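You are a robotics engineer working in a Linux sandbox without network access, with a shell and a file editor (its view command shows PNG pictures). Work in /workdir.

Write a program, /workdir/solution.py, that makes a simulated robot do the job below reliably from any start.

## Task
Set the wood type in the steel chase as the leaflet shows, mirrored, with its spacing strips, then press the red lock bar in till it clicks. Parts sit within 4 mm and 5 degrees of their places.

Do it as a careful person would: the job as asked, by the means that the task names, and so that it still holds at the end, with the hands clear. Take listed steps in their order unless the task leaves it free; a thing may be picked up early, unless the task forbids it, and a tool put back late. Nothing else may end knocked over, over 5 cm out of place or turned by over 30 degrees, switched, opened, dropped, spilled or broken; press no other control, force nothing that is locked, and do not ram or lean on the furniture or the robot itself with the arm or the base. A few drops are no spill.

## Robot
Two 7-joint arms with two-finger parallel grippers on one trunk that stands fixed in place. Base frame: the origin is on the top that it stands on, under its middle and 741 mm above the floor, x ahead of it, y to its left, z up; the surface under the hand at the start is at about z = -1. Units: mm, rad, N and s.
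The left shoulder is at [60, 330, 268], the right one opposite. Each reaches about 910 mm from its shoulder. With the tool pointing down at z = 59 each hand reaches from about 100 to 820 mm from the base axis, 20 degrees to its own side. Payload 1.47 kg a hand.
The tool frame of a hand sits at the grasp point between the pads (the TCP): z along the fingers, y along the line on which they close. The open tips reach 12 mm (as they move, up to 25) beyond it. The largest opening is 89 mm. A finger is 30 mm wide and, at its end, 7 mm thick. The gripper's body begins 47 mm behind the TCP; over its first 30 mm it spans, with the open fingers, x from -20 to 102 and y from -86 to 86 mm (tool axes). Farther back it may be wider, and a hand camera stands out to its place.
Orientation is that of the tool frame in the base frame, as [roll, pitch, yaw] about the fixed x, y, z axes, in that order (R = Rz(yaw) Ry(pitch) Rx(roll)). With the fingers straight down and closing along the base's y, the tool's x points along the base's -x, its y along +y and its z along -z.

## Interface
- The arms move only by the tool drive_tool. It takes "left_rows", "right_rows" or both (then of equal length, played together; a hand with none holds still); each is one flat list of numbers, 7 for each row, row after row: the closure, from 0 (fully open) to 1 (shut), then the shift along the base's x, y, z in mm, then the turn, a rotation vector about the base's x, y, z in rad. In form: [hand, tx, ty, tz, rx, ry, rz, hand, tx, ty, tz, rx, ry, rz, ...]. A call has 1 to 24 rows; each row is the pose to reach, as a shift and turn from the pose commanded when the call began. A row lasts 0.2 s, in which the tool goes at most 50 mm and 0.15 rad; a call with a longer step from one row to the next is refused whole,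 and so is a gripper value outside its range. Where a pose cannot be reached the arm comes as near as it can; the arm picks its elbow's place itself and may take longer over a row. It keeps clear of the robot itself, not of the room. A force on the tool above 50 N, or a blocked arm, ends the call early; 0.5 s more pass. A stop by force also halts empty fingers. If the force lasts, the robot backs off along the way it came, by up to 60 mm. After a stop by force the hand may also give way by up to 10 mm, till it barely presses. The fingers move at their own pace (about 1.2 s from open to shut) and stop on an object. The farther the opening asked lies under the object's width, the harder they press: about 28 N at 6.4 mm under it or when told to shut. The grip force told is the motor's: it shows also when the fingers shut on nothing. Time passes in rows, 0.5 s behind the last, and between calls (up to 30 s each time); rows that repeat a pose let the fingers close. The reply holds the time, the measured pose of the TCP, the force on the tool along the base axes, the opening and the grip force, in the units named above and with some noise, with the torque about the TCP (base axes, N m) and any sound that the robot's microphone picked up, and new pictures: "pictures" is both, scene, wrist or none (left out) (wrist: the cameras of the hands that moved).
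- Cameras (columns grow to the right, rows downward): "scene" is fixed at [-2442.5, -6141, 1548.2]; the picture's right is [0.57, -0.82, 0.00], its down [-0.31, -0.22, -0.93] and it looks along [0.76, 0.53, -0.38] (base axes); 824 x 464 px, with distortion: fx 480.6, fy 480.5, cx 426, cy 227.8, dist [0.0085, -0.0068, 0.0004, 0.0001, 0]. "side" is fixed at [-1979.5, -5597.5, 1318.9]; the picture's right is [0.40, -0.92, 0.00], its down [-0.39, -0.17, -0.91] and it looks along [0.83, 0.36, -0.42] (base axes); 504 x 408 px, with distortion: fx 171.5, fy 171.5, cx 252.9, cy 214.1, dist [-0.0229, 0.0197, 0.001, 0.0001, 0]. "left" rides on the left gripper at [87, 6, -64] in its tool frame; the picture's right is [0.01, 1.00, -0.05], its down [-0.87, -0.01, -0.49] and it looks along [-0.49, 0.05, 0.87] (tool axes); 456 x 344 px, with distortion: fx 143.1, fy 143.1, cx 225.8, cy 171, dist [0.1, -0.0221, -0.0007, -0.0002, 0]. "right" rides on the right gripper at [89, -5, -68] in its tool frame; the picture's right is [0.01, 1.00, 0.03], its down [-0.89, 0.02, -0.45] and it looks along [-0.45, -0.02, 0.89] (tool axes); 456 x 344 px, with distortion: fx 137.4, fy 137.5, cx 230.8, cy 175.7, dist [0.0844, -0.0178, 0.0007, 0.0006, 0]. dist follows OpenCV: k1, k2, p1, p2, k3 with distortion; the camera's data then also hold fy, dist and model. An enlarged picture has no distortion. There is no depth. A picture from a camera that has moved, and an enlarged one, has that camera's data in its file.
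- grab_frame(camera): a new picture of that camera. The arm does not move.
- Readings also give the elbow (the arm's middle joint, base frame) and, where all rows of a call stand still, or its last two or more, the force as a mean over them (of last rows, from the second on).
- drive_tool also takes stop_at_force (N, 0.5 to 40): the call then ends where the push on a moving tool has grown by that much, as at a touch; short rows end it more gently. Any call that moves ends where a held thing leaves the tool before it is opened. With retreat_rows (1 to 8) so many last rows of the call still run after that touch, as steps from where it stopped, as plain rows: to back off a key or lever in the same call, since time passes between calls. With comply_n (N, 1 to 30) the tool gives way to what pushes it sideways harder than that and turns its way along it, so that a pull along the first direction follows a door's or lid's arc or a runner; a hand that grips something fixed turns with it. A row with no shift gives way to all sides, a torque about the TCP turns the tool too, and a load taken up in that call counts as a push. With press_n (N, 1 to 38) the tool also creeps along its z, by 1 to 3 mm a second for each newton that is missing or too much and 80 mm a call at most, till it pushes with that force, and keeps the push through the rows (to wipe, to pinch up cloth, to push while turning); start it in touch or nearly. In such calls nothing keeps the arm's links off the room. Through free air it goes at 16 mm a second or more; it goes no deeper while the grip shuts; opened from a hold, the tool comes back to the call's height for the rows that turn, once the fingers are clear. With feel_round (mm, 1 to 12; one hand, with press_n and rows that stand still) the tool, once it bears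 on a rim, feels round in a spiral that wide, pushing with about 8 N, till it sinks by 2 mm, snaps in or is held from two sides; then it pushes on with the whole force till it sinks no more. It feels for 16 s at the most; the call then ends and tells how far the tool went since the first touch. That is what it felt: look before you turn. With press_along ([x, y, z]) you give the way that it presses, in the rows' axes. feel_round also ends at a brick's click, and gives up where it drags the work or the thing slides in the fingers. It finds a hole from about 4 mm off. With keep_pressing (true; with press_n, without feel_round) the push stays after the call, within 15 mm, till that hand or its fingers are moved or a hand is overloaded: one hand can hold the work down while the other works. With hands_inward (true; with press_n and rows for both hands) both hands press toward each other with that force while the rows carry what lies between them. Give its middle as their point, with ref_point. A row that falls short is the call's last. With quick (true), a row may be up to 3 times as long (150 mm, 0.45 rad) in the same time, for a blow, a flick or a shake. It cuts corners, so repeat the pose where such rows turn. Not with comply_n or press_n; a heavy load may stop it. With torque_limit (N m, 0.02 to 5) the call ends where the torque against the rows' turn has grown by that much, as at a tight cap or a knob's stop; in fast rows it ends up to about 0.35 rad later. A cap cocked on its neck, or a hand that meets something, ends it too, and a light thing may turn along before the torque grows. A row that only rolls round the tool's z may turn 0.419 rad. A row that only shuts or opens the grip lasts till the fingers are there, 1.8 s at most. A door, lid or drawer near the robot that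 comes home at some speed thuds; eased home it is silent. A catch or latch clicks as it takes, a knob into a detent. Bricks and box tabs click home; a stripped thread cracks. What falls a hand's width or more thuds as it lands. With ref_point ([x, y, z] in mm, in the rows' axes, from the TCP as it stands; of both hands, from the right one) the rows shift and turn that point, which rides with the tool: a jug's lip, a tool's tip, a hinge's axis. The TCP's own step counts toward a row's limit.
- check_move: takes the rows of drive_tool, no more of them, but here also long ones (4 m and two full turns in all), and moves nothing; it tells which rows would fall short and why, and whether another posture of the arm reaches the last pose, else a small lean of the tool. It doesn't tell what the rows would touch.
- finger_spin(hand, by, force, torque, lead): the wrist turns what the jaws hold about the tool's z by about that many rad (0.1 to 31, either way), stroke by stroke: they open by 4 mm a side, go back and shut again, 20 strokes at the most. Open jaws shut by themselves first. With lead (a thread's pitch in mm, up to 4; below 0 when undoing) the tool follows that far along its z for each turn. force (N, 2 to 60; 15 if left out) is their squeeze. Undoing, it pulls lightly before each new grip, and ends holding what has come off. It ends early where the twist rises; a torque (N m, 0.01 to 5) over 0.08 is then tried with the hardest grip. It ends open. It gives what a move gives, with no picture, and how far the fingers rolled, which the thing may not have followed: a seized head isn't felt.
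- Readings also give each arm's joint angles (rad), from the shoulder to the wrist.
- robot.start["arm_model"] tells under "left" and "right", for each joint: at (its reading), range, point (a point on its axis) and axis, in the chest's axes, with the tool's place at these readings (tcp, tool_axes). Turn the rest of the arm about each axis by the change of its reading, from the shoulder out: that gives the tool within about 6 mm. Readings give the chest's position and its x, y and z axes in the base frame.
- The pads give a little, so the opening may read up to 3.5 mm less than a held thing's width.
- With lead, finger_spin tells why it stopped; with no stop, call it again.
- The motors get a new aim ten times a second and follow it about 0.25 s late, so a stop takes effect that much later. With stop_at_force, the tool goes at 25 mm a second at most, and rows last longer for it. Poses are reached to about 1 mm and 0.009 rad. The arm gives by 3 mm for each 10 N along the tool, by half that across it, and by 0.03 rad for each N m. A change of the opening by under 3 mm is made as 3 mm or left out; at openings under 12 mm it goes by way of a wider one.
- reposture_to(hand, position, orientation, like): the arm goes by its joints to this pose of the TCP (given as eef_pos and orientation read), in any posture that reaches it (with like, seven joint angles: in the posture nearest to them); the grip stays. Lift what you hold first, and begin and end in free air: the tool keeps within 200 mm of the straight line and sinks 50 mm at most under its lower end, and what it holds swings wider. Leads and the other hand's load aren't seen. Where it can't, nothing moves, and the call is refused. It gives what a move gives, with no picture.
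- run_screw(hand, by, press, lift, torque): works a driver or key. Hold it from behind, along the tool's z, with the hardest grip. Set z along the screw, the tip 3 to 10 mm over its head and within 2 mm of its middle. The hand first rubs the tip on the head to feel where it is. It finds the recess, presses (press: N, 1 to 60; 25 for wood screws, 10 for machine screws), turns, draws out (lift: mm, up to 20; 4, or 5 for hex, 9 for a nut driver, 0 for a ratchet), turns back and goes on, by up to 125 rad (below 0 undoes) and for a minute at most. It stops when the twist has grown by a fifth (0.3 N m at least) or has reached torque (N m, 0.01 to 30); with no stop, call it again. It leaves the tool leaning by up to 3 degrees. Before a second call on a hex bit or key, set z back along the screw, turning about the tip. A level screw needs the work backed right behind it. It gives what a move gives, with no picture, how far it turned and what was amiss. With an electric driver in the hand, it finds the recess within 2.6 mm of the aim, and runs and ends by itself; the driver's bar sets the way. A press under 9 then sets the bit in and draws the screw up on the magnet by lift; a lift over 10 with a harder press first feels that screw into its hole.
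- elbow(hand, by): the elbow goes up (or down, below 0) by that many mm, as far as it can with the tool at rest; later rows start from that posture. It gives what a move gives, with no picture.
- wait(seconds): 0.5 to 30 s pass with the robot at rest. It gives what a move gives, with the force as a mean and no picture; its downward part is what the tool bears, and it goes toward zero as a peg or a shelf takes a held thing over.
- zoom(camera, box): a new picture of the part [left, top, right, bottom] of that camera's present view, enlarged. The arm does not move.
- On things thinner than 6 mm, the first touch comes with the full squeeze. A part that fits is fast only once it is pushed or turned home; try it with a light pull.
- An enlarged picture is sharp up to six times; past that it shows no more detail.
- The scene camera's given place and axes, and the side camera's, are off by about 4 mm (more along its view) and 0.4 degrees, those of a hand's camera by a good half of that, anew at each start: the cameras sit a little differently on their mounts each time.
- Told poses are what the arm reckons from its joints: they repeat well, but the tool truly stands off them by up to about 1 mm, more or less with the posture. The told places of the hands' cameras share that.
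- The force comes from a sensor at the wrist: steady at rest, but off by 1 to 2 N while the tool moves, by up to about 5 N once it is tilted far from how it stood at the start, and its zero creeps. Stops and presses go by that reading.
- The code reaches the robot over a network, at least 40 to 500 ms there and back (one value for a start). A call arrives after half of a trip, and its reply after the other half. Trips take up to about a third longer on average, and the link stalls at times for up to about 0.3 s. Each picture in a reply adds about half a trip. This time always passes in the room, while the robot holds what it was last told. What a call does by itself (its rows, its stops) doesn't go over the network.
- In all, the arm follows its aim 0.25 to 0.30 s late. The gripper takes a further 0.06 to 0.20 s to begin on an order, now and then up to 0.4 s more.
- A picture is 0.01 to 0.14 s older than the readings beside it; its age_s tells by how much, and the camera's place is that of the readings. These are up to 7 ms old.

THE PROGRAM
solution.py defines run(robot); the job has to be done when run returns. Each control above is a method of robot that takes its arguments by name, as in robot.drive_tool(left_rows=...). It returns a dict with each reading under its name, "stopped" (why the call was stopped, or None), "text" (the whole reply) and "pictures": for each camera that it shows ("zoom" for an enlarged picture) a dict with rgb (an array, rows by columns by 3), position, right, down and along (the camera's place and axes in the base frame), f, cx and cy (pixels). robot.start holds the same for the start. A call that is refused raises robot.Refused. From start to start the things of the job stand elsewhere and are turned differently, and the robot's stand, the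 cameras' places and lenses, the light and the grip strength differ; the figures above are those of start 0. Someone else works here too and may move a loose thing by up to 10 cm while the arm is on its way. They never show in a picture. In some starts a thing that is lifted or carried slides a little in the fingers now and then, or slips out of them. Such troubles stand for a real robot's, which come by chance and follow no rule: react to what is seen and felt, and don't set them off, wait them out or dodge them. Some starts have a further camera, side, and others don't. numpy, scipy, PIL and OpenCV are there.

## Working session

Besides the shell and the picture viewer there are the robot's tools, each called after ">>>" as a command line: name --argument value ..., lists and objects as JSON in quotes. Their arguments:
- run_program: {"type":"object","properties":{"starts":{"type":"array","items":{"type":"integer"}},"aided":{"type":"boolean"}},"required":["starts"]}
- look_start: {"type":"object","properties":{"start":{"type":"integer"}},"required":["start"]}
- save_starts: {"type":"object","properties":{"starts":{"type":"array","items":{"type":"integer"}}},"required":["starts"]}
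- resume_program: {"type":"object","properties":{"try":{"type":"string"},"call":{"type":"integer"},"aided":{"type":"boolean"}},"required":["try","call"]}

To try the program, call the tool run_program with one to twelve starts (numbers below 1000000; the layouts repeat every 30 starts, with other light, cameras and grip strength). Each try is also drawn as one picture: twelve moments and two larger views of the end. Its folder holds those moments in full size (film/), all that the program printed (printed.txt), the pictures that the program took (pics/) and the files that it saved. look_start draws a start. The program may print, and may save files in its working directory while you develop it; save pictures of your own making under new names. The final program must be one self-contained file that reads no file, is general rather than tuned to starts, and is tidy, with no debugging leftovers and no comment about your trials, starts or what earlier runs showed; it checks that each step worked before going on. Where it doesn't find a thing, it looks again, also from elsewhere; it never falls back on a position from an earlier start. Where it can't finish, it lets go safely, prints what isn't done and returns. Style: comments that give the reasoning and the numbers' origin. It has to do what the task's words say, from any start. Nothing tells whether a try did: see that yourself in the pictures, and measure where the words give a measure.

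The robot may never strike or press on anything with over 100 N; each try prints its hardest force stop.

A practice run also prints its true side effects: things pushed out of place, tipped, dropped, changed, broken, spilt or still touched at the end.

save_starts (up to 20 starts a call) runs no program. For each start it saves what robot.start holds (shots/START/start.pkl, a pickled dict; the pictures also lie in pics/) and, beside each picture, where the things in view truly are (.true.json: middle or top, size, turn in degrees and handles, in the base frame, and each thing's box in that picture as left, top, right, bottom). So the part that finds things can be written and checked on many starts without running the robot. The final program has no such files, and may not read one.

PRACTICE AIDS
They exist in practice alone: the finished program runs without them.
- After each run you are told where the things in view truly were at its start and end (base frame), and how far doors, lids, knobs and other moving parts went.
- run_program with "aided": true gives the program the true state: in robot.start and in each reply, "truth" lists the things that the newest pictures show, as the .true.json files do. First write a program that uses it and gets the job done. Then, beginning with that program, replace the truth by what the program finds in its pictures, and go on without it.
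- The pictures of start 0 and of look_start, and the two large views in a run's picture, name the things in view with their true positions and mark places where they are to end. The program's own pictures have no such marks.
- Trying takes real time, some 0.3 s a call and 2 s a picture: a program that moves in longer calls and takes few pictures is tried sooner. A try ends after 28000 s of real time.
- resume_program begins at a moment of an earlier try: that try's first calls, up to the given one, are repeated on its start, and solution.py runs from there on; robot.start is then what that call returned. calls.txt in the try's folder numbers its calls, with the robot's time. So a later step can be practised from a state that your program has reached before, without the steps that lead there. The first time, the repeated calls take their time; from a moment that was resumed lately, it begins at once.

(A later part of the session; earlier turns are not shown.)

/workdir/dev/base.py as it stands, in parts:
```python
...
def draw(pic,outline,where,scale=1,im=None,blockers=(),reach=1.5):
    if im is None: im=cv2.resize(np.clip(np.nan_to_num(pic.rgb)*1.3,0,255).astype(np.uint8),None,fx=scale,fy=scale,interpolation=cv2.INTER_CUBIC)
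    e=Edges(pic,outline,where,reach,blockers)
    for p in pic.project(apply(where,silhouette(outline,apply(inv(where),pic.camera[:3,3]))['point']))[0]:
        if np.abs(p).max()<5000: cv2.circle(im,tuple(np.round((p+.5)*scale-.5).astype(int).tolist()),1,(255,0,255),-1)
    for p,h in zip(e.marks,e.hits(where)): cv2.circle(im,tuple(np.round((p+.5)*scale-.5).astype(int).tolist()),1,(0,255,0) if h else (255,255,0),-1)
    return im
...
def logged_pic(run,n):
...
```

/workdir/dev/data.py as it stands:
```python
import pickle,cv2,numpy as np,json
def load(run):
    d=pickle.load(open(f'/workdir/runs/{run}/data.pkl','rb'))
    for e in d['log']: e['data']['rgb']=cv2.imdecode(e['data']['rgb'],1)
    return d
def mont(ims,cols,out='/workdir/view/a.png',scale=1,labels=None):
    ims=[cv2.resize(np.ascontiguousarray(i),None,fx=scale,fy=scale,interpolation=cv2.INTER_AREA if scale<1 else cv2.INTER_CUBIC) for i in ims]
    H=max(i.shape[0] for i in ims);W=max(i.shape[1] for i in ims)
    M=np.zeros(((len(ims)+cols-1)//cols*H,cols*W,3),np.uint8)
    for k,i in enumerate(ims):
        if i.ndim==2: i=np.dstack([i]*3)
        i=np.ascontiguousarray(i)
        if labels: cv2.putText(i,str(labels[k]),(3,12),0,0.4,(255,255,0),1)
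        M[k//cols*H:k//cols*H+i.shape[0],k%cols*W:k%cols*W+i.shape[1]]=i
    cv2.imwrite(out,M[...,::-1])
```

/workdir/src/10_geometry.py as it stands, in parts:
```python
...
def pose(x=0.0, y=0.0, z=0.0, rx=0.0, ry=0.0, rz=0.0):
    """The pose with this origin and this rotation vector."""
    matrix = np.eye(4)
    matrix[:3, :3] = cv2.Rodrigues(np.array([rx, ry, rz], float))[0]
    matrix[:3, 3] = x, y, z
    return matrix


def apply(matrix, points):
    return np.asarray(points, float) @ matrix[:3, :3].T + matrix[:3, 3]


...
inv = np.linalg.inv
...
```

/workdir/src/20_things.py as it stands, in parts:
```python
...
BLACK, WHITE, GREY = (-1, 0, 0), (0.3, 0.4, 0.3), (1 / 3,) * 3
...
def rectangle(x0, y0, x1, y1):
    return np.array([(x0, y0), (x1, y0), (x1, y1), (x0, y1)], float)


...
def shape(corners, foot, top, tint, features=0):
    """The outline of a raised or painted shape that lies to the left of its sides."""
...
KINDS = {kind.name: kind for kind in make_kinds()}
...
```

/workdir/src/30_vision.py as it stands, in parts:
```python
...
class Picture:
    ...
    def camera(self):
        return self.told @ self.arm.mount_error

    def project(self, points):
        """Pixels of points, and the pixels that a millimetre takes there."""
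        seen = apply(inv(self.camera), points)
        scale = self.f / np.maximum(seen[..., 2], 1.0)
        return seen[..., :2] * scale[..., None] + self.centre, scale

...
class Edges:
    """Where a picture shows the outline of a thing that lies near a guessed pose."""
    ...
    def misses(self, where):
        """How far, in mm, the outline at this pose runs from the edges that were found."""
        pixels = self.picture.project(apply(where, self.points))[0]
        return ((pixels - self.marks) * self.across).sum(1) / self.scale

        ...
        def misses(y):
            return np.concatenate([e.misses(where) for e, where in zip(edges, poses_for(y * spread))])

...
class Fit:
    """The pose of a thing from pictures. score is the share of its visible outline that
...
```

View /workdir/view/a.png

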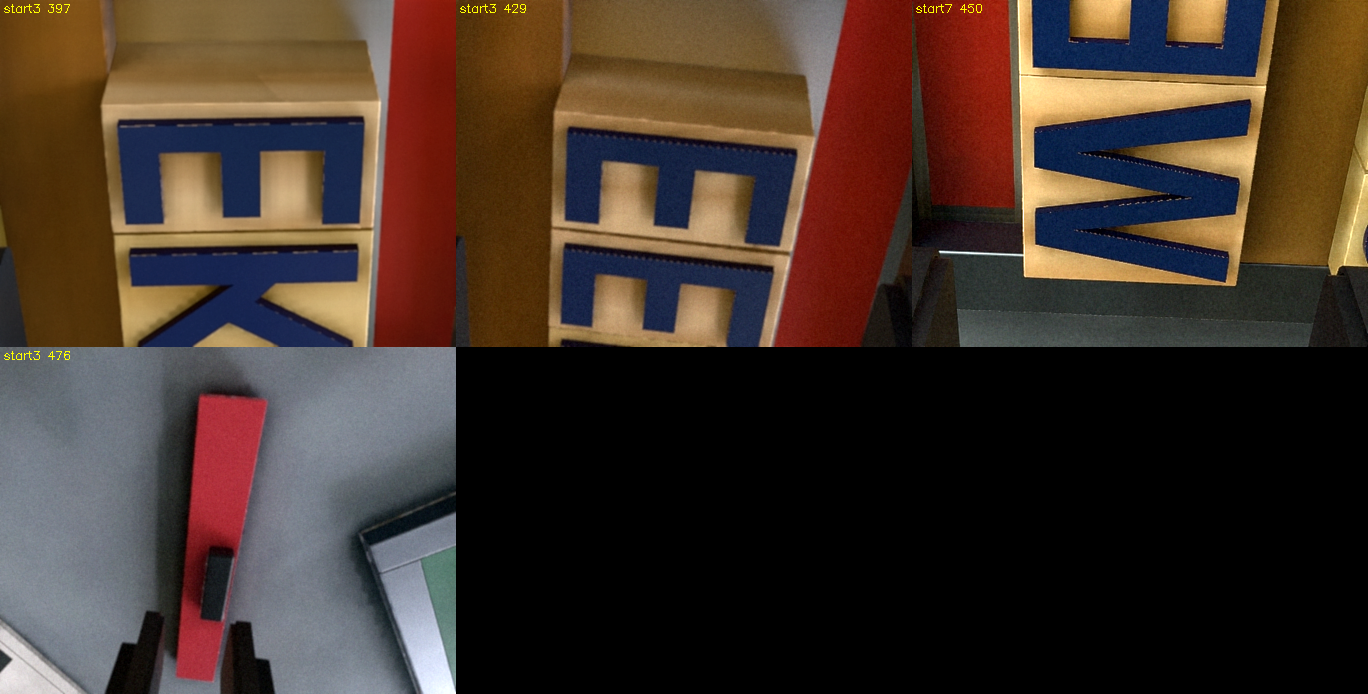

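```bash
cd /workdir/dev && ./lg 015_start3 457 487 | head -42 | cut -c1-170
```

```text
[457 828] sight r lock bar [80.09 -463.56 -9.11] [0. 0. -121.] score 0.86 weak 0.56 seen 1.00 err [0.09 -0.56 0.39] -179.9deg tilt 0 
[457 828] TROUBLE pick there is no room for this grip on the lock bar
[457 828] pick lock bar
[457 828] grip right tilt 0.45 width 24.0 [45.86 0. 32. ]
[459 834] sight r lock bar [81.1 -463.17 -8.72] [0. -1. -121.] score 0.73 weak 0.14 seen 1.00 err [1.09 -0.17 0.78] -179.9deg tilt 0 
[460 837] . drive r 9 [126.4 -468.3 23.1] F [-0.4 -0.6 -0.6] gap 36.8 
[461 839] . drive r 2 [126.5 -468.2 23.2] F [-0.2 -0.7 -0.4] gap 23.9 
[462 841] . drive r 4 [126.7 -468.4 65.6] F [-0.6 -0.9 -2. ] gap 23.9 
[463 841] TROUBLE sight_held the lock bar isn't seen in the fingers
[463 841] TROUBLE pick the lock bar isn't seen in the fingers
[463 841] set_aside right lock bar
[466 846] TROUBLE sight_held the lock bar isn't seen in the fingers
[466 846] TROUBLE set_aside the lock bar isn't seen in the fingers
[466 846] set_aside right lock bar
[469 852] held lock bar tips [34.03 -0.45 10.1 ] axis [-435.18 0.97] yaw -7 score 0.67 weak 0.31 seen 0.89 err [1.42 1.69 -0.13] -179.9deg tilt 0
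[470 855] . drive r 11 [431.8 -144.1 23.9] F [-0.2 -0.7 -1.8] gap 23.9 
[471 857] . drive r 2 [431.9 -144.1 24. ] F [-0.3 -1. -0.2] gap 35.2 
[472 860] . drive r 4 [432.1 -143.7 64.9] F [-0.5 -1.3 -0.6] gap 35.2 
[472 860] pick lock bar
[472 860] grip right tilt 0.0 width 10 [0. -4. 39.77]
[473 861] . drive r 2 [432.3 -143.6 65. ] F [-0.5 -1.2 -0.7] gap 23.2 
[475 863] sight r lock bar [398.95 -176.94 -9.37] [2. -2. 790.] score 0.80 weak 0.42 seen 0.90 err [-0.07 0.03 0.13] -179.7deg tilt 0 
[476 867] . drive r 9 [402. -179.7 36.8] F [-0.3 -0.8 0.5] gap 23.2 stopped in row 9: the force
[477 868] . drive r 2 [401. -180.1 72.7] F [-0.4 -1.1 -0.9] gap 23.2 
[477 868] TROUBLE pick the fingers met something on the way down to the lock bar
[477 868] pick lock bar
[477 868] grip right tilt 0.0 width 10 [-0. -4. 39.77]
[479 873] sight r lock bar [399.37 -176.81 -9.47] [-2. -1. -2354.] score 0.90 weak 0.79 seen 1.00 err [0.39 0.2 0.03] 0.1deg tilt 0 
[480 879] . drive r 24 [399.2 -177.3 68.8] F [-0.2 -0.7 -0.9] gap 23.2 
[481 885] . drive r 24 [397.4 -173.8 64.5] F [-0.3 -0.5 -0.6] gap 23.2 
[482 888] . drive r 10 [396.5 -174.6 29.9] F [-0.4 -0.8 -0.4] gap 23.2 
[483 890] . drive r 2 [396.3 -174.6 30.1] F [-0.6 -0.8 0.3] gap 12.0 
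[484 891] . drive r 4 [396.6 -174.3 72.2] F [0. -0.7 -1.6] gap 12.0 
[485 891] held lock bar tips [-0.04 -4.08 15.3 ] axis [20.32 1.52] yaw 3 score 0.72 weak 0.44 seen 0.63 err [0.41 -0.1 -1.54] 0.1deg tilt 0
[485 891] set_in right lock bar
[487 895] search chase 
```

```bash
cd /workdir/dev && cat > t15.py <<'EOF'
from base import *
ims=[]
k=KINDS['lock bar']
for run,n in [('015_start3',475),('015_start3',479)]:
    p,last=logged_pic(run,n); w=pose(399,-177,-9.3,rz=-2.354)
    f=Fit([p],k.first,w,(5,5,1,.003,.003,.1),(5,3,1.5,1)); print(f.hits,f.counts,f.where[:3,3],apply(inv(f.where),p.camera[:3,3]))
    o=np.r_[k.first,shape(rectangle(-20,-10,20,2),12,21,BLACK)]
    e=Edges(p,o,f.where,2);m=e.misses(f.where)
    for nm,sel in (('x-',e.points[:,0]==-20),('x+',e.points[:,0]==20),('y-',e.points[:,1]==-10),('y+',e.points[:,1]==2)): print(nm,np.median(m[sel&(e.features==0)]).round(2),e.points[sel&(e.features==0)][:1,2])
    im=draw(p,o,f.where,4,reach=2);c=(p.project(apply(f.where,[0,0,12]))[0]*4).astype(int)
    ims.append(im[c[1]-280:c[1]+280,c[0]-200:c[0]+200])
mont(ims,2)
EOF
python t15.py
```

```text
[ 0 15 11 28 11  0] [ 0 17 11 28 11  0] [ 398.8  -177.28   -9.75] [-94.02   1.09 145.96]
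x- 0.34 [12.]
x+ 1.16 [21.]
y- 0.95 [21.]
y+ 0.47 [21.]
[ 0 23 11 28 11  0] [ 0 28 11 28 11  0] [ 399.39 -176.51   -9.64] [ 92.84   6.45 144.84]
x- 1.2 [21.]
x+ 0.2 [12.]
y- 1.14 [21.]
y+ 0.66 [12.]
```

View /workdir/view/a.png

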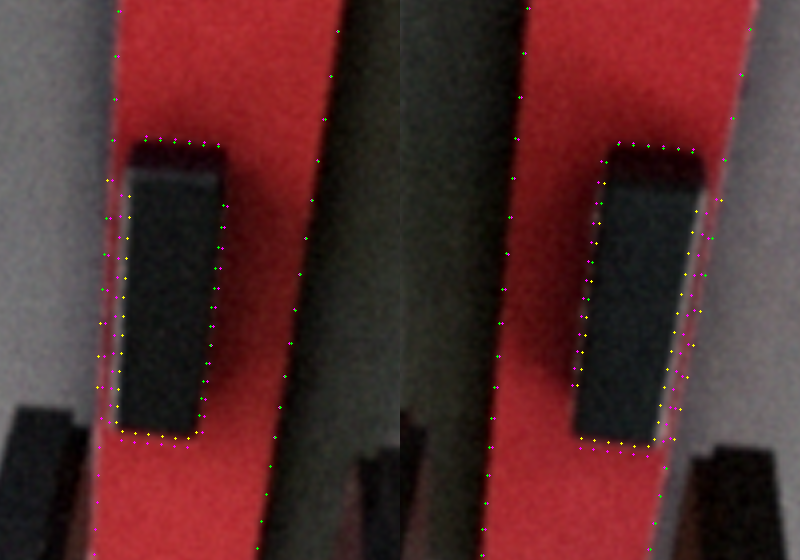

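```bash
cd /workdir && ls && wc -l src/*.py dev/*.py && cat src/00* src/10_geometry.py src/20_things.py
```

```text
dev
pics
runs
shots
solution.py
src
start0
view
    97 src/10_geometry.py
   183 src/20_things.py
   212 src/30_vision.py
   228 src/40_arm.py
   265 src/50_bench.py
   292 src/60_job.py
    59 dev/base.py
    71 dev/collect.py
    49 dev/collect2.py
    15 dev/data.py
    30 dev/e1.py
    20 dev/e2.py
    19 dev/k0.py
    61 dev/kin.py
    38 dev/lib0.py
    19 dev/m1.py
    17 dev/m2.py
     9 dev/mis.py
    16 dev/mont.py
    20 dev/plot.py
     6 dev/show.py
    80 dev/spy.py
    12 dev/stitch.py
     4 dev/sub.py
    10 dev/t10.py
    10 dev/t11.py
    14 dev/t12.py
    15 dev/t13.py
    25 dev/t14.py
    12 dev/t15.py
     9 dev/t3.py
    30 dev/t4.py
    36 dev/t5.py
     3 dev/t6.py
    28 dev/t7.py
    26 dev/t8.py
    12 dev/t9.py
    18 dev/trace.py
    16 dev/trace2.py
  2086 total
import itertools
from functools import partial

import cv2
import numpy as np
from scipy.spatial.transform import Rotation


class Trouble(Exception):
    """A step did not work; the caller looks again and tries anew."""


class GiveUp(Exception):
    """The job cannot be finished."""


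# --------------------------------------------------------------------------------------
# Poses are 4 x 4 matrices; lengths are in mm, angles in rad.
# --------------------------------------------------------------------------------------

def pose(x=0.0, y=0.0, z=0.0, rx=0.0, ry=0.0, rz=0.0):
    """The pose with this origin and this rotation vector."""
    matrix = np.eye(4)
    matrix[:3, :3] = cv2.Rodrigues(np.array([rx, ry, rz], float))[0]
    matrix[:3, 3] = x, y, z
    return matrix


def apply(matrix, points):
    return np.asarray(points, float) @ matrix[:3, :3].T + matrix[:3, 3]


def rotvec(matrix):
    return Rotation.from_matrix(matrix[..., :3, :3]).as_rotvec()


def yaw_of(matrix):
    return np.arctan2(matrix[1, 0], matrix[0, 0])


def lean_of(matrix):
    """The angle between a pose's z axis and the vertical, up or down."""
    return np.arccos(min(1.0, abs(matrix[2, 2])))


def apart(a, b):
    """The level distance between two poses."""
    return np.hypot(*(a[:2, 3] - b[:2, 3]))


def wrap(angle):
    return (angle + np.pi) % (2 * np.pi) - np.pi


inv = np.linalg.inv
norm = np.linalg.norm
UP = np.array([0.0, 0.0, 1.0])
DOWN = pose(rx=np.pi)  # the tool with its fingers down and its camera toward +x


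def raised(matrix, height):
    return pose(z=height) @ matrix


def box(frame, low, high, rounding=0.0):
    """A solid between two corners given in frame, as (pose of its middle, half sizes,
    radius of its upright edges)."""
    low, high = np.array(low, float), np.array(high, float)
    return frame @ pose(*(low + high) / 2), np.abs(high - low) / 2, rounding


def drum(frame, radius, height):
    return box(frame, (-radius, -radius, -10), (radius, radius, height), radius)


def box_distance(points, solid):
    """The distance of points from a box; below zero inside it."""
    frame, half, rounding = solid
    x, y, z = np.moveaxis(np.abs(apply(inv(frame), points)) - half + [rounding, rounding, 0], -1, 0)

    def corner(a, b):
        return np.hypot(np.maximum(a, 0), np.maximum(b, 0)) + np.minimum(np.maximum(a, b), 0)

    return corner(corner(x, y) - rounding, z)


def hidden(eye, points, solids):
    """Which points have one of the boxes between them and the eye."""
    result = np.zeros(len(points), bool)
    for frame, half, _ in solids:
        start = apply(inv(frame), eye)
        ray = apply(inv(frame), points) - start + 1e-9
        a, b = (-half - start) / ray, (half - start) / ray
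        enter, leave = np.minimum(a, b).max(1), np.maximum(a, b).min(1)
        result |= (enter < leave) & (leave > 0) & (enter < 1 - 1.0 / norm(ray, axis=1))
    return result



# --------------------------------------------------------------------------------------
# The things. Sizes and outlines were measured in enlarged pictures. A thing's frame has
# its origin in the middle of its foot, with x to the right and y up as the leaflet's
# view "from above" shows it.
# --------------------------------------------------------------------------------------

# Weights of red, green and blue that are high inside an outline. The coloured ones add
# up to zero, so that shadows on the grey table make no edges. GREY is lighter or darker.
WOOD, NAVY, GREEN, RED = (1, 0, -1), (-1, 0, 1), (-1, 1, 0), (1, -1, 0)
BLACK, WHITE, GREY = (-1, 0, 0), (0.3, 0.4, 0.3), (1 / 3,) * 3

# The corners of the mirrored letter faces, as x y pairs; a hole follows after a bar.
FACES = {
    "A": (40, "-4.3 18.5 -17.3 -18.5 -10.1 -18.5 -6.8 -9 6.7 -9 10 -18.5 17.2 -18.5 4.2 18.5"
              "| 0 12 5 -3.3 -5 -3.3"),
    "C": (28, "0 18.4 -5.5 17.1 -9.2 13.3 -11 8.6 -7 6.7 -4.5 10.9 -.5 12.6 3.6 10.8 6.2 4.5 6.2 -4.5 3.6 -10.8 "
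              "-.5 -12.6 -4.5 -10.9 -7 -6.1 -11 -8.3 -9.2 -13.3 -5.5 -17.1 0 -18.4 5.2 -16.8 9.2 -11.8 "
              "11.2 -4 11.2 4 9.2 11.8 5.2 16.8"),
    "E": (24, "-8.8 18.5 -8.8 12.4 4.5 12.4 4.5 3 -7.8 3 -7.8 -2.8 4.5 -2.8 4.5 -12.4 -9.4 -12.4 -9.4 -18.5 "
              "9.4 -18.5 9.4 18.5"),
    "K": (34, "-13.2 18.5 -.4 2.8 -14.3 -18.5 -6.9 -18.5 4.2 -1.6 8.1 -5.8 8.1 -18.5 14.4 -18.5 14.4 18.5 "
              "8.1 18.5 8.1 2 -6 18.5"),
    "R": (32, "-2.5 18.5 -7.3 17 -10.8 13 -11.9 8 -10.6 1.5 -5.9 -3.2 -13.4 -18.5 -6.8 -18.5 .2 -4.4 7.4 -4.4 "
              "7.4 -18.5 13.4 -18.5 13.4 18.5 | 7.4 12.5 7.4 1.4 -1.8 1.4 -4.8 3.4 -5.9 7 -4.8 10.7 -1.6 12.5"),
    "T": (26, "-10.5 18.5 -10.5 12.4 -2.5 12.4 -2.5 -18.5 2.5 -18.5 2.5 12.4 10.5 12.4 10.5 18.5"),
    "U": (30, "-12.5 18.5 -12.5 -6 -11 -12 -7.2 -16.4 -2.5 -18.4 2.5 -18.4 7.2 -16.4 11 -12 12.5 -6 12.5 18.5 "
              "6.5 18.5 6.4 -6 4.6 -10.6 1.7 -12.4 -1.7 -12.4 -4.6 -10.6 -6.4 -6 -6.5 18.5"),
    "W": (44, "-19.3 18.5 -11.9 -18.5 -5.1 -18.5 0 8.5 5.1 -18.5 11.9 -18.5 19.3 18.5 13.4 18.5 8.4 -9.5 "
              "3.1 18.5 -3.1 18.5 -8.4 -9.5 -13.4 18.5"),
    "Y": (36, "-15.2 18.5 -3.5 -3.4 -3.5 -18.5 3.5 -18.5 3.5 -3.4 15.2 18.5 8.3 18.5 0 3 -8.3 18.5"),
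}


def rectangle(x0, y0, x1, y1):
    return np.array([(x0, y0), (x1, y0), (x1, y1), (x0, y1)], float)


def ring(count, radius):
    angles = np.arange(count) * 2 * np.pi / count
    return np.c_[np.cos(angles), np.sin(angles)] * radius


# An outline is a list of points on edges. Each edge parts two faces, of which the first
# looks outward; feature numbers tell the sides of a body from what is on top of it (0).
OUTLINE = np.dtype([("point", float, 3), ("along", float, 3), ("faces", float, (2, 3)),
                    ("tint", float, 3), ("feature", int)])


def shape(corners, foot, top, tint, features=0):
    """The outline of a raised or painted shape that lies to the left of its sides."""
    corners = np.pad(np.array(corners, float), ((0, 0), (0, 3 - len(corners[0]))))
    rows = []
    for a, b, (low, feature, _) in zip(corners, np.roll(corners, -1, 0), np.broadcast(foot, features, corners[:, 0])):
        length = norm(b - a)
        along = (b - a) / length
        for point in np.linspace(a, b, 2 + max(1, round(min(length / 2, 8 + length / 8))))[1:-1]:
            rows += [(point + z * UP, along, (np.cross(along, UP), side * UP), tint, feature)
                     for z, side in ((top, 1), (low, -1))]
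    return np.array(rows, OUTLINE)


def body(width, depth, height, tint, foot=0.0):
    """The outline of a block, with its upright edges."""
    corners = rectangle(-width / 2, -depth / 2, width / 2, depth / 2)
    uprights = [((x, y, z), UP, ((np.sign(x), 0, 0), (0, np.sign(y), 0)), tint, 5)
                for x, y in corners for z in np.arange(4, height - 1, 2.5)]
    return np.r_[shape(corners, foot, height, tint, (1, 2, 3, 4)), np.array(uprights, OUTLINE)]


def moved(outline, where):
    outline = outline.copy()
    outline["point"] = apply(where, outline["point"])
    for field in ("along", "faces"):
        outline[field] = outline[field] @ where[:3, :3].T
    return outline


def silhouette(outline, eye):
    """The part of an outline that shows from an eye, given in the same frame: the edges
    with just one face toward it, unless they are seen too much from their end or side."""
    view = eye - outline["point"]
    view /= norm(view, axis=1, keepdims=True)
    facing = np.einsum("nij,nj->ni", outline["faces"], view) > 0
    return outline[(facing[:, 0] != facing[:, 1]) & (np.abs((outline["along"] * view).sum(1)) < 0.9)
                   & ((outline["feature"] > 0) | (view[:, 2] > 0.3))]


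class Kind:
    """A sort of thing. It looks the same after a turn by period. It is searched for by its
    key, the level top edges of its first shape, which is about twice grain wide."""

    def __init__(self, name, size, period, grain, first, *others):
        self.name, self.size, self.period, self.grain = name, np.array(size, float), period, grain
        self.first, self.outline = first, np.concatenate([first, *others])
        self.key = first[(first["faces"][:, 1, 2] > 0) & (first["point"][:, 2] == first["point"][0, 2])]
        self.key_middle = pose(*self.key["point"][:, :2].mean(0), first["point"][:2, 2].mean())
        self.middle = pose(z=size[2] / 2)


def make_kinds():
    # Type is 42 deep, with a body 21 high and a face that stands 2 higher.
    for name, (width, face) in FACES.items():
        face = np.concatenate([shape(np.array(text.split(), float).reshape(-1, 2), 21, 23, NAVY)
                               for text in face.split("|")])
        yield Kind(name, (width, 42, 23), 2 * np.pi, 2, face, body(width, 42, 21, WOOD))
    star = ring(16, np.tile([[1], [0.46]], (8, 1))) * [13.5, 17.5]
    yield Kind("star", (32, 42, 23), np.pi, 2, shape(star, 21, 23, RED), body(32, 42, 21, GREY))
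    yield Kind("green strip", (149, 20, 12), np.pi, 7, body(149, 20, 12, GREEN))
    yield Kind("brown strip", (158, 20, 12), np.pi, 7, body(158, 20, 12, WOOD))
    # The lock bar's long lower edges are chamfered, and its handle stands off the middle.
    yield Kind("lock bar", (158, 24, 21), 2 * np.pi, 7, body(158, 24, 12, RED, (2.8, 0, 2.8, 0)),
               shape(rectangle(-20, -9, 20, 1), 12, 21, BLACK))
    # The dark steel has faint edges; the red band on the bed and the red label are sharp.
    yield Kind("chase", (212, 182, 16), 2 * np.pi, 5,
               shape(rectangle(-66, -71.5, 86, -53.5), 4.2, 4.2, RED, (1, 2, 3, 4)),
               shape(rectangle(-15.2, -87.7, 35.2, -77.3), 16.2, 16.2, RED))
    # What stands about: an A3 sheet that leans back, tins with a white disc, a pad of paper.
    sheet = [(-210, -96, 0), (210, -96, 0), (210, 56, 265), (-210, 56, 265)]
    yield Kind("leaflet", (420, 193, 265), 2 * np.pi, 7, shape(sheet, 0, 0, WHITE, 1))
    yield Kind("tin", (82, 82, 60), 0.1, 4, shape(ring(24, 32.3), 60, 60, WHITE))
    yield Kind("proof pad", (210, 148, 12), np.pi, 7, body(210, 148, 12, WHITE))


KINDS = {kind.name: kind for kind in make_kinds()}
TYPE = [*FACES, "star"]
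BYSTANDERS = ["leaflet", "tin", "tin", "proof pad", "A", "T"]
BED, RIM = 4.0, 16.0  # the heights of the chase's bed and walls; it is 180 x 150 inside


class Thing:
    """Something on the table. where is None for as long as it has to be looked for."""

    def __init__(self, name):
        self.name, self.kind = name, KINDS[name]
        self.where = None

    def corners(self, margin=0.0):
        half = self.kind.size / 2
        return np.array(list(itertools.product((-1, 1), repeat=3))) * (half + [margin, margin, 0]) + [0, 0, half[2]]

    def solids(self):
        x, y, z = self.kind.size / [2, 2, 1]
        if self.name == "chase":
            return [box(self.where, (-x, -y, 0), (x, y, BED)),
                    *(box(self.where, (s * 90, -y, 0), (s * x, y, RIM)) for s in (-1, 1)),
                    *(box(self.where, (-x, s * 75, 0), (x, s * y, RIM)) for s in (-1, 1))]
        if self.name == "leaflet":  # the foot, and the sheet with the struts behind it
            return [box(self.where, (-x, -y, 0), (x, y, 4)),
                    box(self.where @ pose(y=-y, rx=-0.52), (-x, 0, 0), (x, 70, 306))]
        if self.name == "lock bar":
            return [box(self.where, (-x, -y, 0), (x, y, 12)), box(self.where, (-20, -9, 0), (20, 1, z))]
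        return [box(self.where, (-x, -y, 0), (x, y, z), x if self.name == "tin" else 0)]

    def balls(self):
        """The lower edges of a part as balls (x, y, z, radius), for keeping it clear."""
        x, y, _ = self.kind.size / 2 - 4
        return np.array([(along, s * y, 4, 4) for along in np.linspace(-x, x, int(x / 9) + 2) for s in (-1, 1)])


class Slot:
    """A place in the chase, with all parts pushed to its left and top walls. That leaves
    2 mm of play at the end of each row and behind the lock bar."""

    def __init__(self, name, x, y, turn=0.0, ends_row=False):
        self.name, self.seat, self.ends_row = name, pose(x, y, BED, rz=turn), ends_row
        self.part = None  # the part that is meant for it
        self.offset = None  # its pose, seen from the seat, once it is set
        self.tried = []  # the arms and tool poses with which it was to be taken


def leaflet_steps():
    """The slots in the leaflet's order: CURRY and WEEK with a star, read from the right."""
    yield Slot("green strip", -80, 0, np.pi / 2)
    for top, row in ((75, "Y R R U C"), (13, "star K E E W")):
        yield Slot("brown strip", 10, top - 10)
        left = -70
        for name in row.split():
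            width = KINDS[name].size[0]
            yield Slot(name, left + width / 2, top - 41, ends_row=name == row[-1])
            left += width
    yield Slot("lock bar", 10, -61)cat: 'src/00*': No such file or directory
```

```bash
cd /workdir && cat src/30_vision.py
```

```text
# --------------------------------------------------------------------------------------
# Pictures, and fitting a thing's outlines to them
# --------------------------------------------------------------------------------------

def camera_pose(data):
    matrix = pose(*data["position"])
    axes = np.array([data["right"], data["down"], data["along"]]).T
    matrix[:3, :3] = Rotation.from_matrix(axes).as_matrix()
    return matrix


class Picture:
    """Enlarged tiles taken from one place, joined and white-balanced."""

    def __init__(self, tiles, arm):
        self.arm = arm
        self.told = camera_pose(tiles[-1])
        self.hand = hand_boxes(self.told @ inv(arm.mount), arm.gap)
        self.f = max(tile["f"] for tile in tiles)
        centres = [np.array([tile["cx"], tile["cy"]]) * self.f / tile["f"] for tile in tiles]
        self.centre = np.max(centres, 0)
        size = np.max([np.array(tile["rgb"].shape[1::-1]) * self.f / tile["f"] - centre
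                       for tile, centre in zip(tiles, centres)], 0) + self.centre
        size = tuple(np.round(size).astype(int).tolist())
        self.rgb = np.full((size[1], size[0], 3), np.nan, np.float32)
        for tile, centre in zip(tiles, centres):
            warp = np.c_[np.eye(2) * self.f / tile["f"], self.centre - centre]
            rgb = cv2.warpAffine(tile["rgb"].astype(np.float32), warp, size, borderValue=(np.nan,) * 3)
            new, old = np.isfinite(rgb[..., 0]), np.isfinite(self.rgb[..., 0])
            if (new & old).sum() > 100:  # each tile has an exposure of its own
                rgb *= (self.rgb[new & old].mean(0) + 1) / (rgb[new & old].mean(0) + 1)
            self.rgb[new] = rgb[new]
        # Table, chase, paper and robot are all grey, and they fill most of any picture.
        pixels = self.rgb[::4, ::4].reshape(-1, 3) + 1
        grey = pixels[(pixels.max(1) < 1.45 * pixels.min(1)) & (pixels.min(1) > 30) & (pixels.max(1) < 250)]
        if len(grey) > 100:
            self.rgb /= np.median(grey / grey.mean(1, keepdims=True), 0)
        light = self.rgb.mean(2)
        self.light = cv2.blur(np.nan_to_num(light), (61, 61)) / (cv2.blur(np.float32(light >= 0), (61, 61)) + 1e-6)

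    @property
    def camera(self):
        return self.told @ self.arm.mount_error

    def project(self, points):
        """Pixels of points, and the pixels that a millimetre takes there."""
        seen = apply(inv(self.camera), points)
        scale = self.f / np.maximum(seen[..., 2], 1.0)
        return seen[..., :2] * scale[..., None] + self.centre, scale

    def trace(self, outline, where):
        """An outline's pixels and scales, and its directions along and outward."""
        pixels, scale = self.project(apply(where, outline["point"]))
        along, outward = (self.project(apply(where, outline["point"] + 0.3 * way))[0] - pixels
                          for way in (outline["along"], outline["faces"][:, 0]))
        along /= norm(along, axis=1, keepdims=True) + 1e-9
        across = along[:, ::-1] * [1, -1]
        return pixels, scale, along, across * np.sign((outward * across).sum(1, keepdims=True))

    def sample(self, pixels, image=None):
        """Colours at a grid of pixels; not a number outside the picture."""
        pixels = np.clip(pixels, -9, 9000).astype(np.float32)
        return cv2.remap(self.rgb if image is None else image, pixels, None, cv2.INTER_LINEAR, borderValue=(np.nan,) * 3)

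    def tinted(self, pixels, tint):
        """How much more of a tint there is at a grid of pixels than in the grey around."""
        light = self.sample(pixels, self.light)
        return np.clip((self.sample(pixels) @ np.float32(tint) - light * sum(tint)) / (light + 15), -0.5, 0.5)


class Edges:
    """Where a picture shows the outline of a thing that lies near a guessed pose."""

    def __init__(self, picture, outline, where, reach, blockers=()):
        self.picture = picture
        eye = picture.camera[:3, 3]
        outline = silhouette(outline, apply(inv(where), eye))
        points = outline["point"]
        pixels, scale, along, across = picture.trace(outline, where)

        spacing = np.maximum(reach * scale, 2.5) / 8
        line = pixels[:, None] + (np.arange(-12, 13) * spacing[:, None])[..., None] * across[:, None]
        width = (np.maximum(0.5 * scale, 0.7)[:, None] * along)[:, None]
        rgb = np.mean([picture.sample(line + k * width) for k in (-1, -0.5, 0, 0.5, 1)], 0)
        seen = np.isfinite(rgb).all((1, 2)) & ~hidden(eye, apply(where, points), [*blockers, *picture.hand])
        rgb = np.nan_to_num(rgb)
        profile = (rgb * outline["tint"][:, None]).sum(2) / (rgb.mean((1, 2))[:, None] + 15)
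        fall = cv2.filter2D(profile, -1, np.array([[0.5, 0.5, 0, -0.5, -0.5]]))[:, 2:-2]
        fall = np.where((outline["tint"] == GREY).all(1, keepdims=True), np.abs(fall), fall)
        steps, rows = np.arange(-10, 11), np.arange(len(points))[:, None]
        peak = 2 + np.argmax((fall * (1 - (steps / 12) ** 2))[:, 2:-2], 1)[:, None]
        weight = np.maximum(fall - 0.5 * fall[rows, peak], 0)
        hill = np.cumsum(weight == 0, 1)
        weight *= hill == hill[rows, peak]
        offset = weight @ steps / (weight.sum(1) + 1e-9) * spacing
        # Samples closer than the blur see only a part of an edge's contrast.
        strong = fall[rows, peak][:, 0] > 0.07 * np.minimum(spacing, 1)

        found = seen & strong
        self.seen = seen.mean()
        self.features, self.counts = outline["feature"][found], np.bincount(outline["feature"][seen], minlength=6)
        self.points, self.scale, self.across = points[found], scale[found], across[found]
        self.marks = (pixels + offset[:, None] * across)[found]

    def misses(self, where):
        """How far, in mm, the outline at this pose runs from the edges that were found."""
        pixels = self.picture.project(apply(where, self.points))[0]
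        return ((pixels - self.marks) * self.across).sum(1) / self.scale

    def hits(self, where):
        return np.abs(self.misses(where)) < np.maximum(0.6, 0.9 / self.scale)


def adjust(pictures, outline, poses_for, spread, reaches, blockers=()):
    """Fit unknowns, each expected within its spread of zero, so that the outline at the
    poses poses_for(unknowns) lies on the edges of the pictures. The search for edges
    narrows through reaches (mm); stray edges are weighted down."""
    spread = np.array(spread, float)
    x = np.zeros(len(spread))
    for reach in reaches:
        edges = [Edges(picture, outline, where, reach, blockers)
                 for picture, where in zip(pictures, poses_for(x * spread))]

        def misses(y):
            return np.concatenate([e.misses(where) for e, where in zip(edges, poses_for(y * spread))])

        base = misses(x)
        slopes = np.array([(misses(x + 0.01 * unit) - base) / 0.01 for unit in np.eye(len(x))]).T
        step = np.zeros(len(x))
        for width in (1, 0.5, 0.3, 0.2):
            weight = 4 / (1 + ((base + slopes @ step) / (width * reach)) ** 2)
            normal = slopes.T * weight
            step = np.linalg.solve(normal @ slopes + np.eye(len(x)), -normal @ base - x)
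        x += step
    return x * spread, edges


FLAT = (5, 5, 0, 0, 0, 0.1)  # spreads of shift and turn for a thing that lies on a known level


class Fit:
    """The pose of a thing from pictures. score is the share of its visible outline that
    lies on an edge, weakest the same for the worst of its features, and seen the share
    of its outline that is in view."""

    def __init__(self, pictures, outline, guess, spread=FLAT, reaches=(5, 3, 1.5), blockers=()):
        self.change, edges = adjust(pictures, outline, lambda x: [guess @ pose(*x)] * len(pictures),
                                    spread, reaches, blockers)
        self.where = guess @ pose(*self.change)
        hits = sum(np.bincount(e.features[e.hits(self.where)], minlength=6) for e in edges)
        counts = sum(e.counts for e in edges)
        self.hits, self.counts = hits, counts
        self.score = hits.sum() / max(counts.sum(), 20)
        self.weakest = (hits / np.maximum(counts, 1))[:5][counts[:5] >= 5].min(initial=self.score)
        self.seen = np.mean([e.seen for e in edges])
        # Wrong letters and wood grain reach a score of about 0.6, or miss a feature.
        self.worth = self.seen * max(self.score - 0.6, 0) / 0.4 * min(1, 0.2 + 2 * self.weakest)



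def likely_places(pictures, kind, level, count):
    """Up to count poses at which the pictures, laid out as a map, are most like the key of
    a thing that lies on this level: tinted just inside its outline, and not just outside."""
    key, cell = moved(kind.key, inv(kind.key_middle)), 1.2 + kind.grain / 2.5
    eye = np.mean([picture.camera[:3, 3] for picture in pictures], 0)
    frame = pose(*eye[:2], level + kind.key_middle[2, 3], rz=yaw_of(pictures[0].camera))
    extent = 1.5 * eye[2] + max(apart(picture.camera, frame) for picture in pictures)
    steps = np.arange(-extent, extent, cell)
    grid = apply(frame, np.stack(np.meshgrid(steps, steps, 0), -1)[:, :, 0])
    maps = np.array([picture.tinted(picture.project(grid)[0], key["tint"][0]) for picture in pictures])
    # What stands above or below the level shifts from view to view, and fades in the sum.
    plan = np.nansum(maps, 0) / np.sqrt(np.maximum(np.isfinite(maps).sum(0), 1))
    plan = cv2.GaussianBlur(np.float32(plan), (0, 0), kind.grain / cell / 2)
    x, y, width, height = cv2.boundingRect(cv2.dilate(np.uint8(np.abs(plan) > 0.2), np.ones((7, 7))))
    if not width:
        return []
    plan, grid = plan[y:y + height, x:x + width], grid[y:y + height, x:x + width]

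    radius = norm(key["point"], axis=1).max()
    size = int((radius + kind.grain) / cell) + 1
    turns = np.linspace(0, kind.period, int(kind.period * radius / (2.5 + kind.grain)) + 1, endpoint=False)
    answers = []
    for turn in turns:
        stencil = np.zeros((2 * size + 1,) * 2, np.float32)
        for sign in (1, -1):
            points = apply(pose(rz=turn), key["point"] - sign * kind.grain * key["faces"][:, 0])
            columns, rows = np.round(points[:, :2] / cell).astype(int).T + size
            np.add.at(stencil, (rows, columns), sign / len(key))
        answers.append(cv2.filter2D(plan, -1, stencil, borderType=cv2.BORDER_CONSTANT))
    answers = np.array(answers)
    best = answers.max(0)
    peaks = sorted(zip(*np.nonzero((best > 0.08) & (best == cv2.dilate(best, np.ones((11, 11)))))),
                   key=lambda peak: -best[peak])
    return [pose(*grid[row, column], rz=turns[answers[:, row, column].argmax()] + yaw_of(frame))
            @ inv(kind.key_middle) for row, column in peaks[:count]]


def sightings(pictures, kind, level):
    """Where things of a kind are seen, as (evidence, pose). Views that agree add up;
    a look-alike that isn't on the table seems to be elsewhere in each."""
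    fits, reaches = [], (2 * kind.grain, kind.grain, 2, 1.5)
    too_large = kind.size[0] > 300  # for one view
    for group in [pictures] if too_large else [[picture] for picture in pictures]:
        for guess, picture in itertools.product(likely_places(group, kind, level, 10 if too_large else 4), group):
            # A key may not tell which way round its thing is.
            ways = [guess @ kind.key_middle @ pose(rz=turn) @ inv(kind.key_middle)
                    for turn in np.arange(0, kind.period, np.pi)]
            fits.append(max((Fit([picture], kind.outline, way, (5, 5, 2, 0, 0, 0.1), reaches) for way in ways),
                            key=lambda fit: fit.worth))
    return [(fit.worth + sum(other.worth for other in fits if apart(fit.where, other.where) < 18), fit.where)
            for fit in fits if fit.worth > 0]
```

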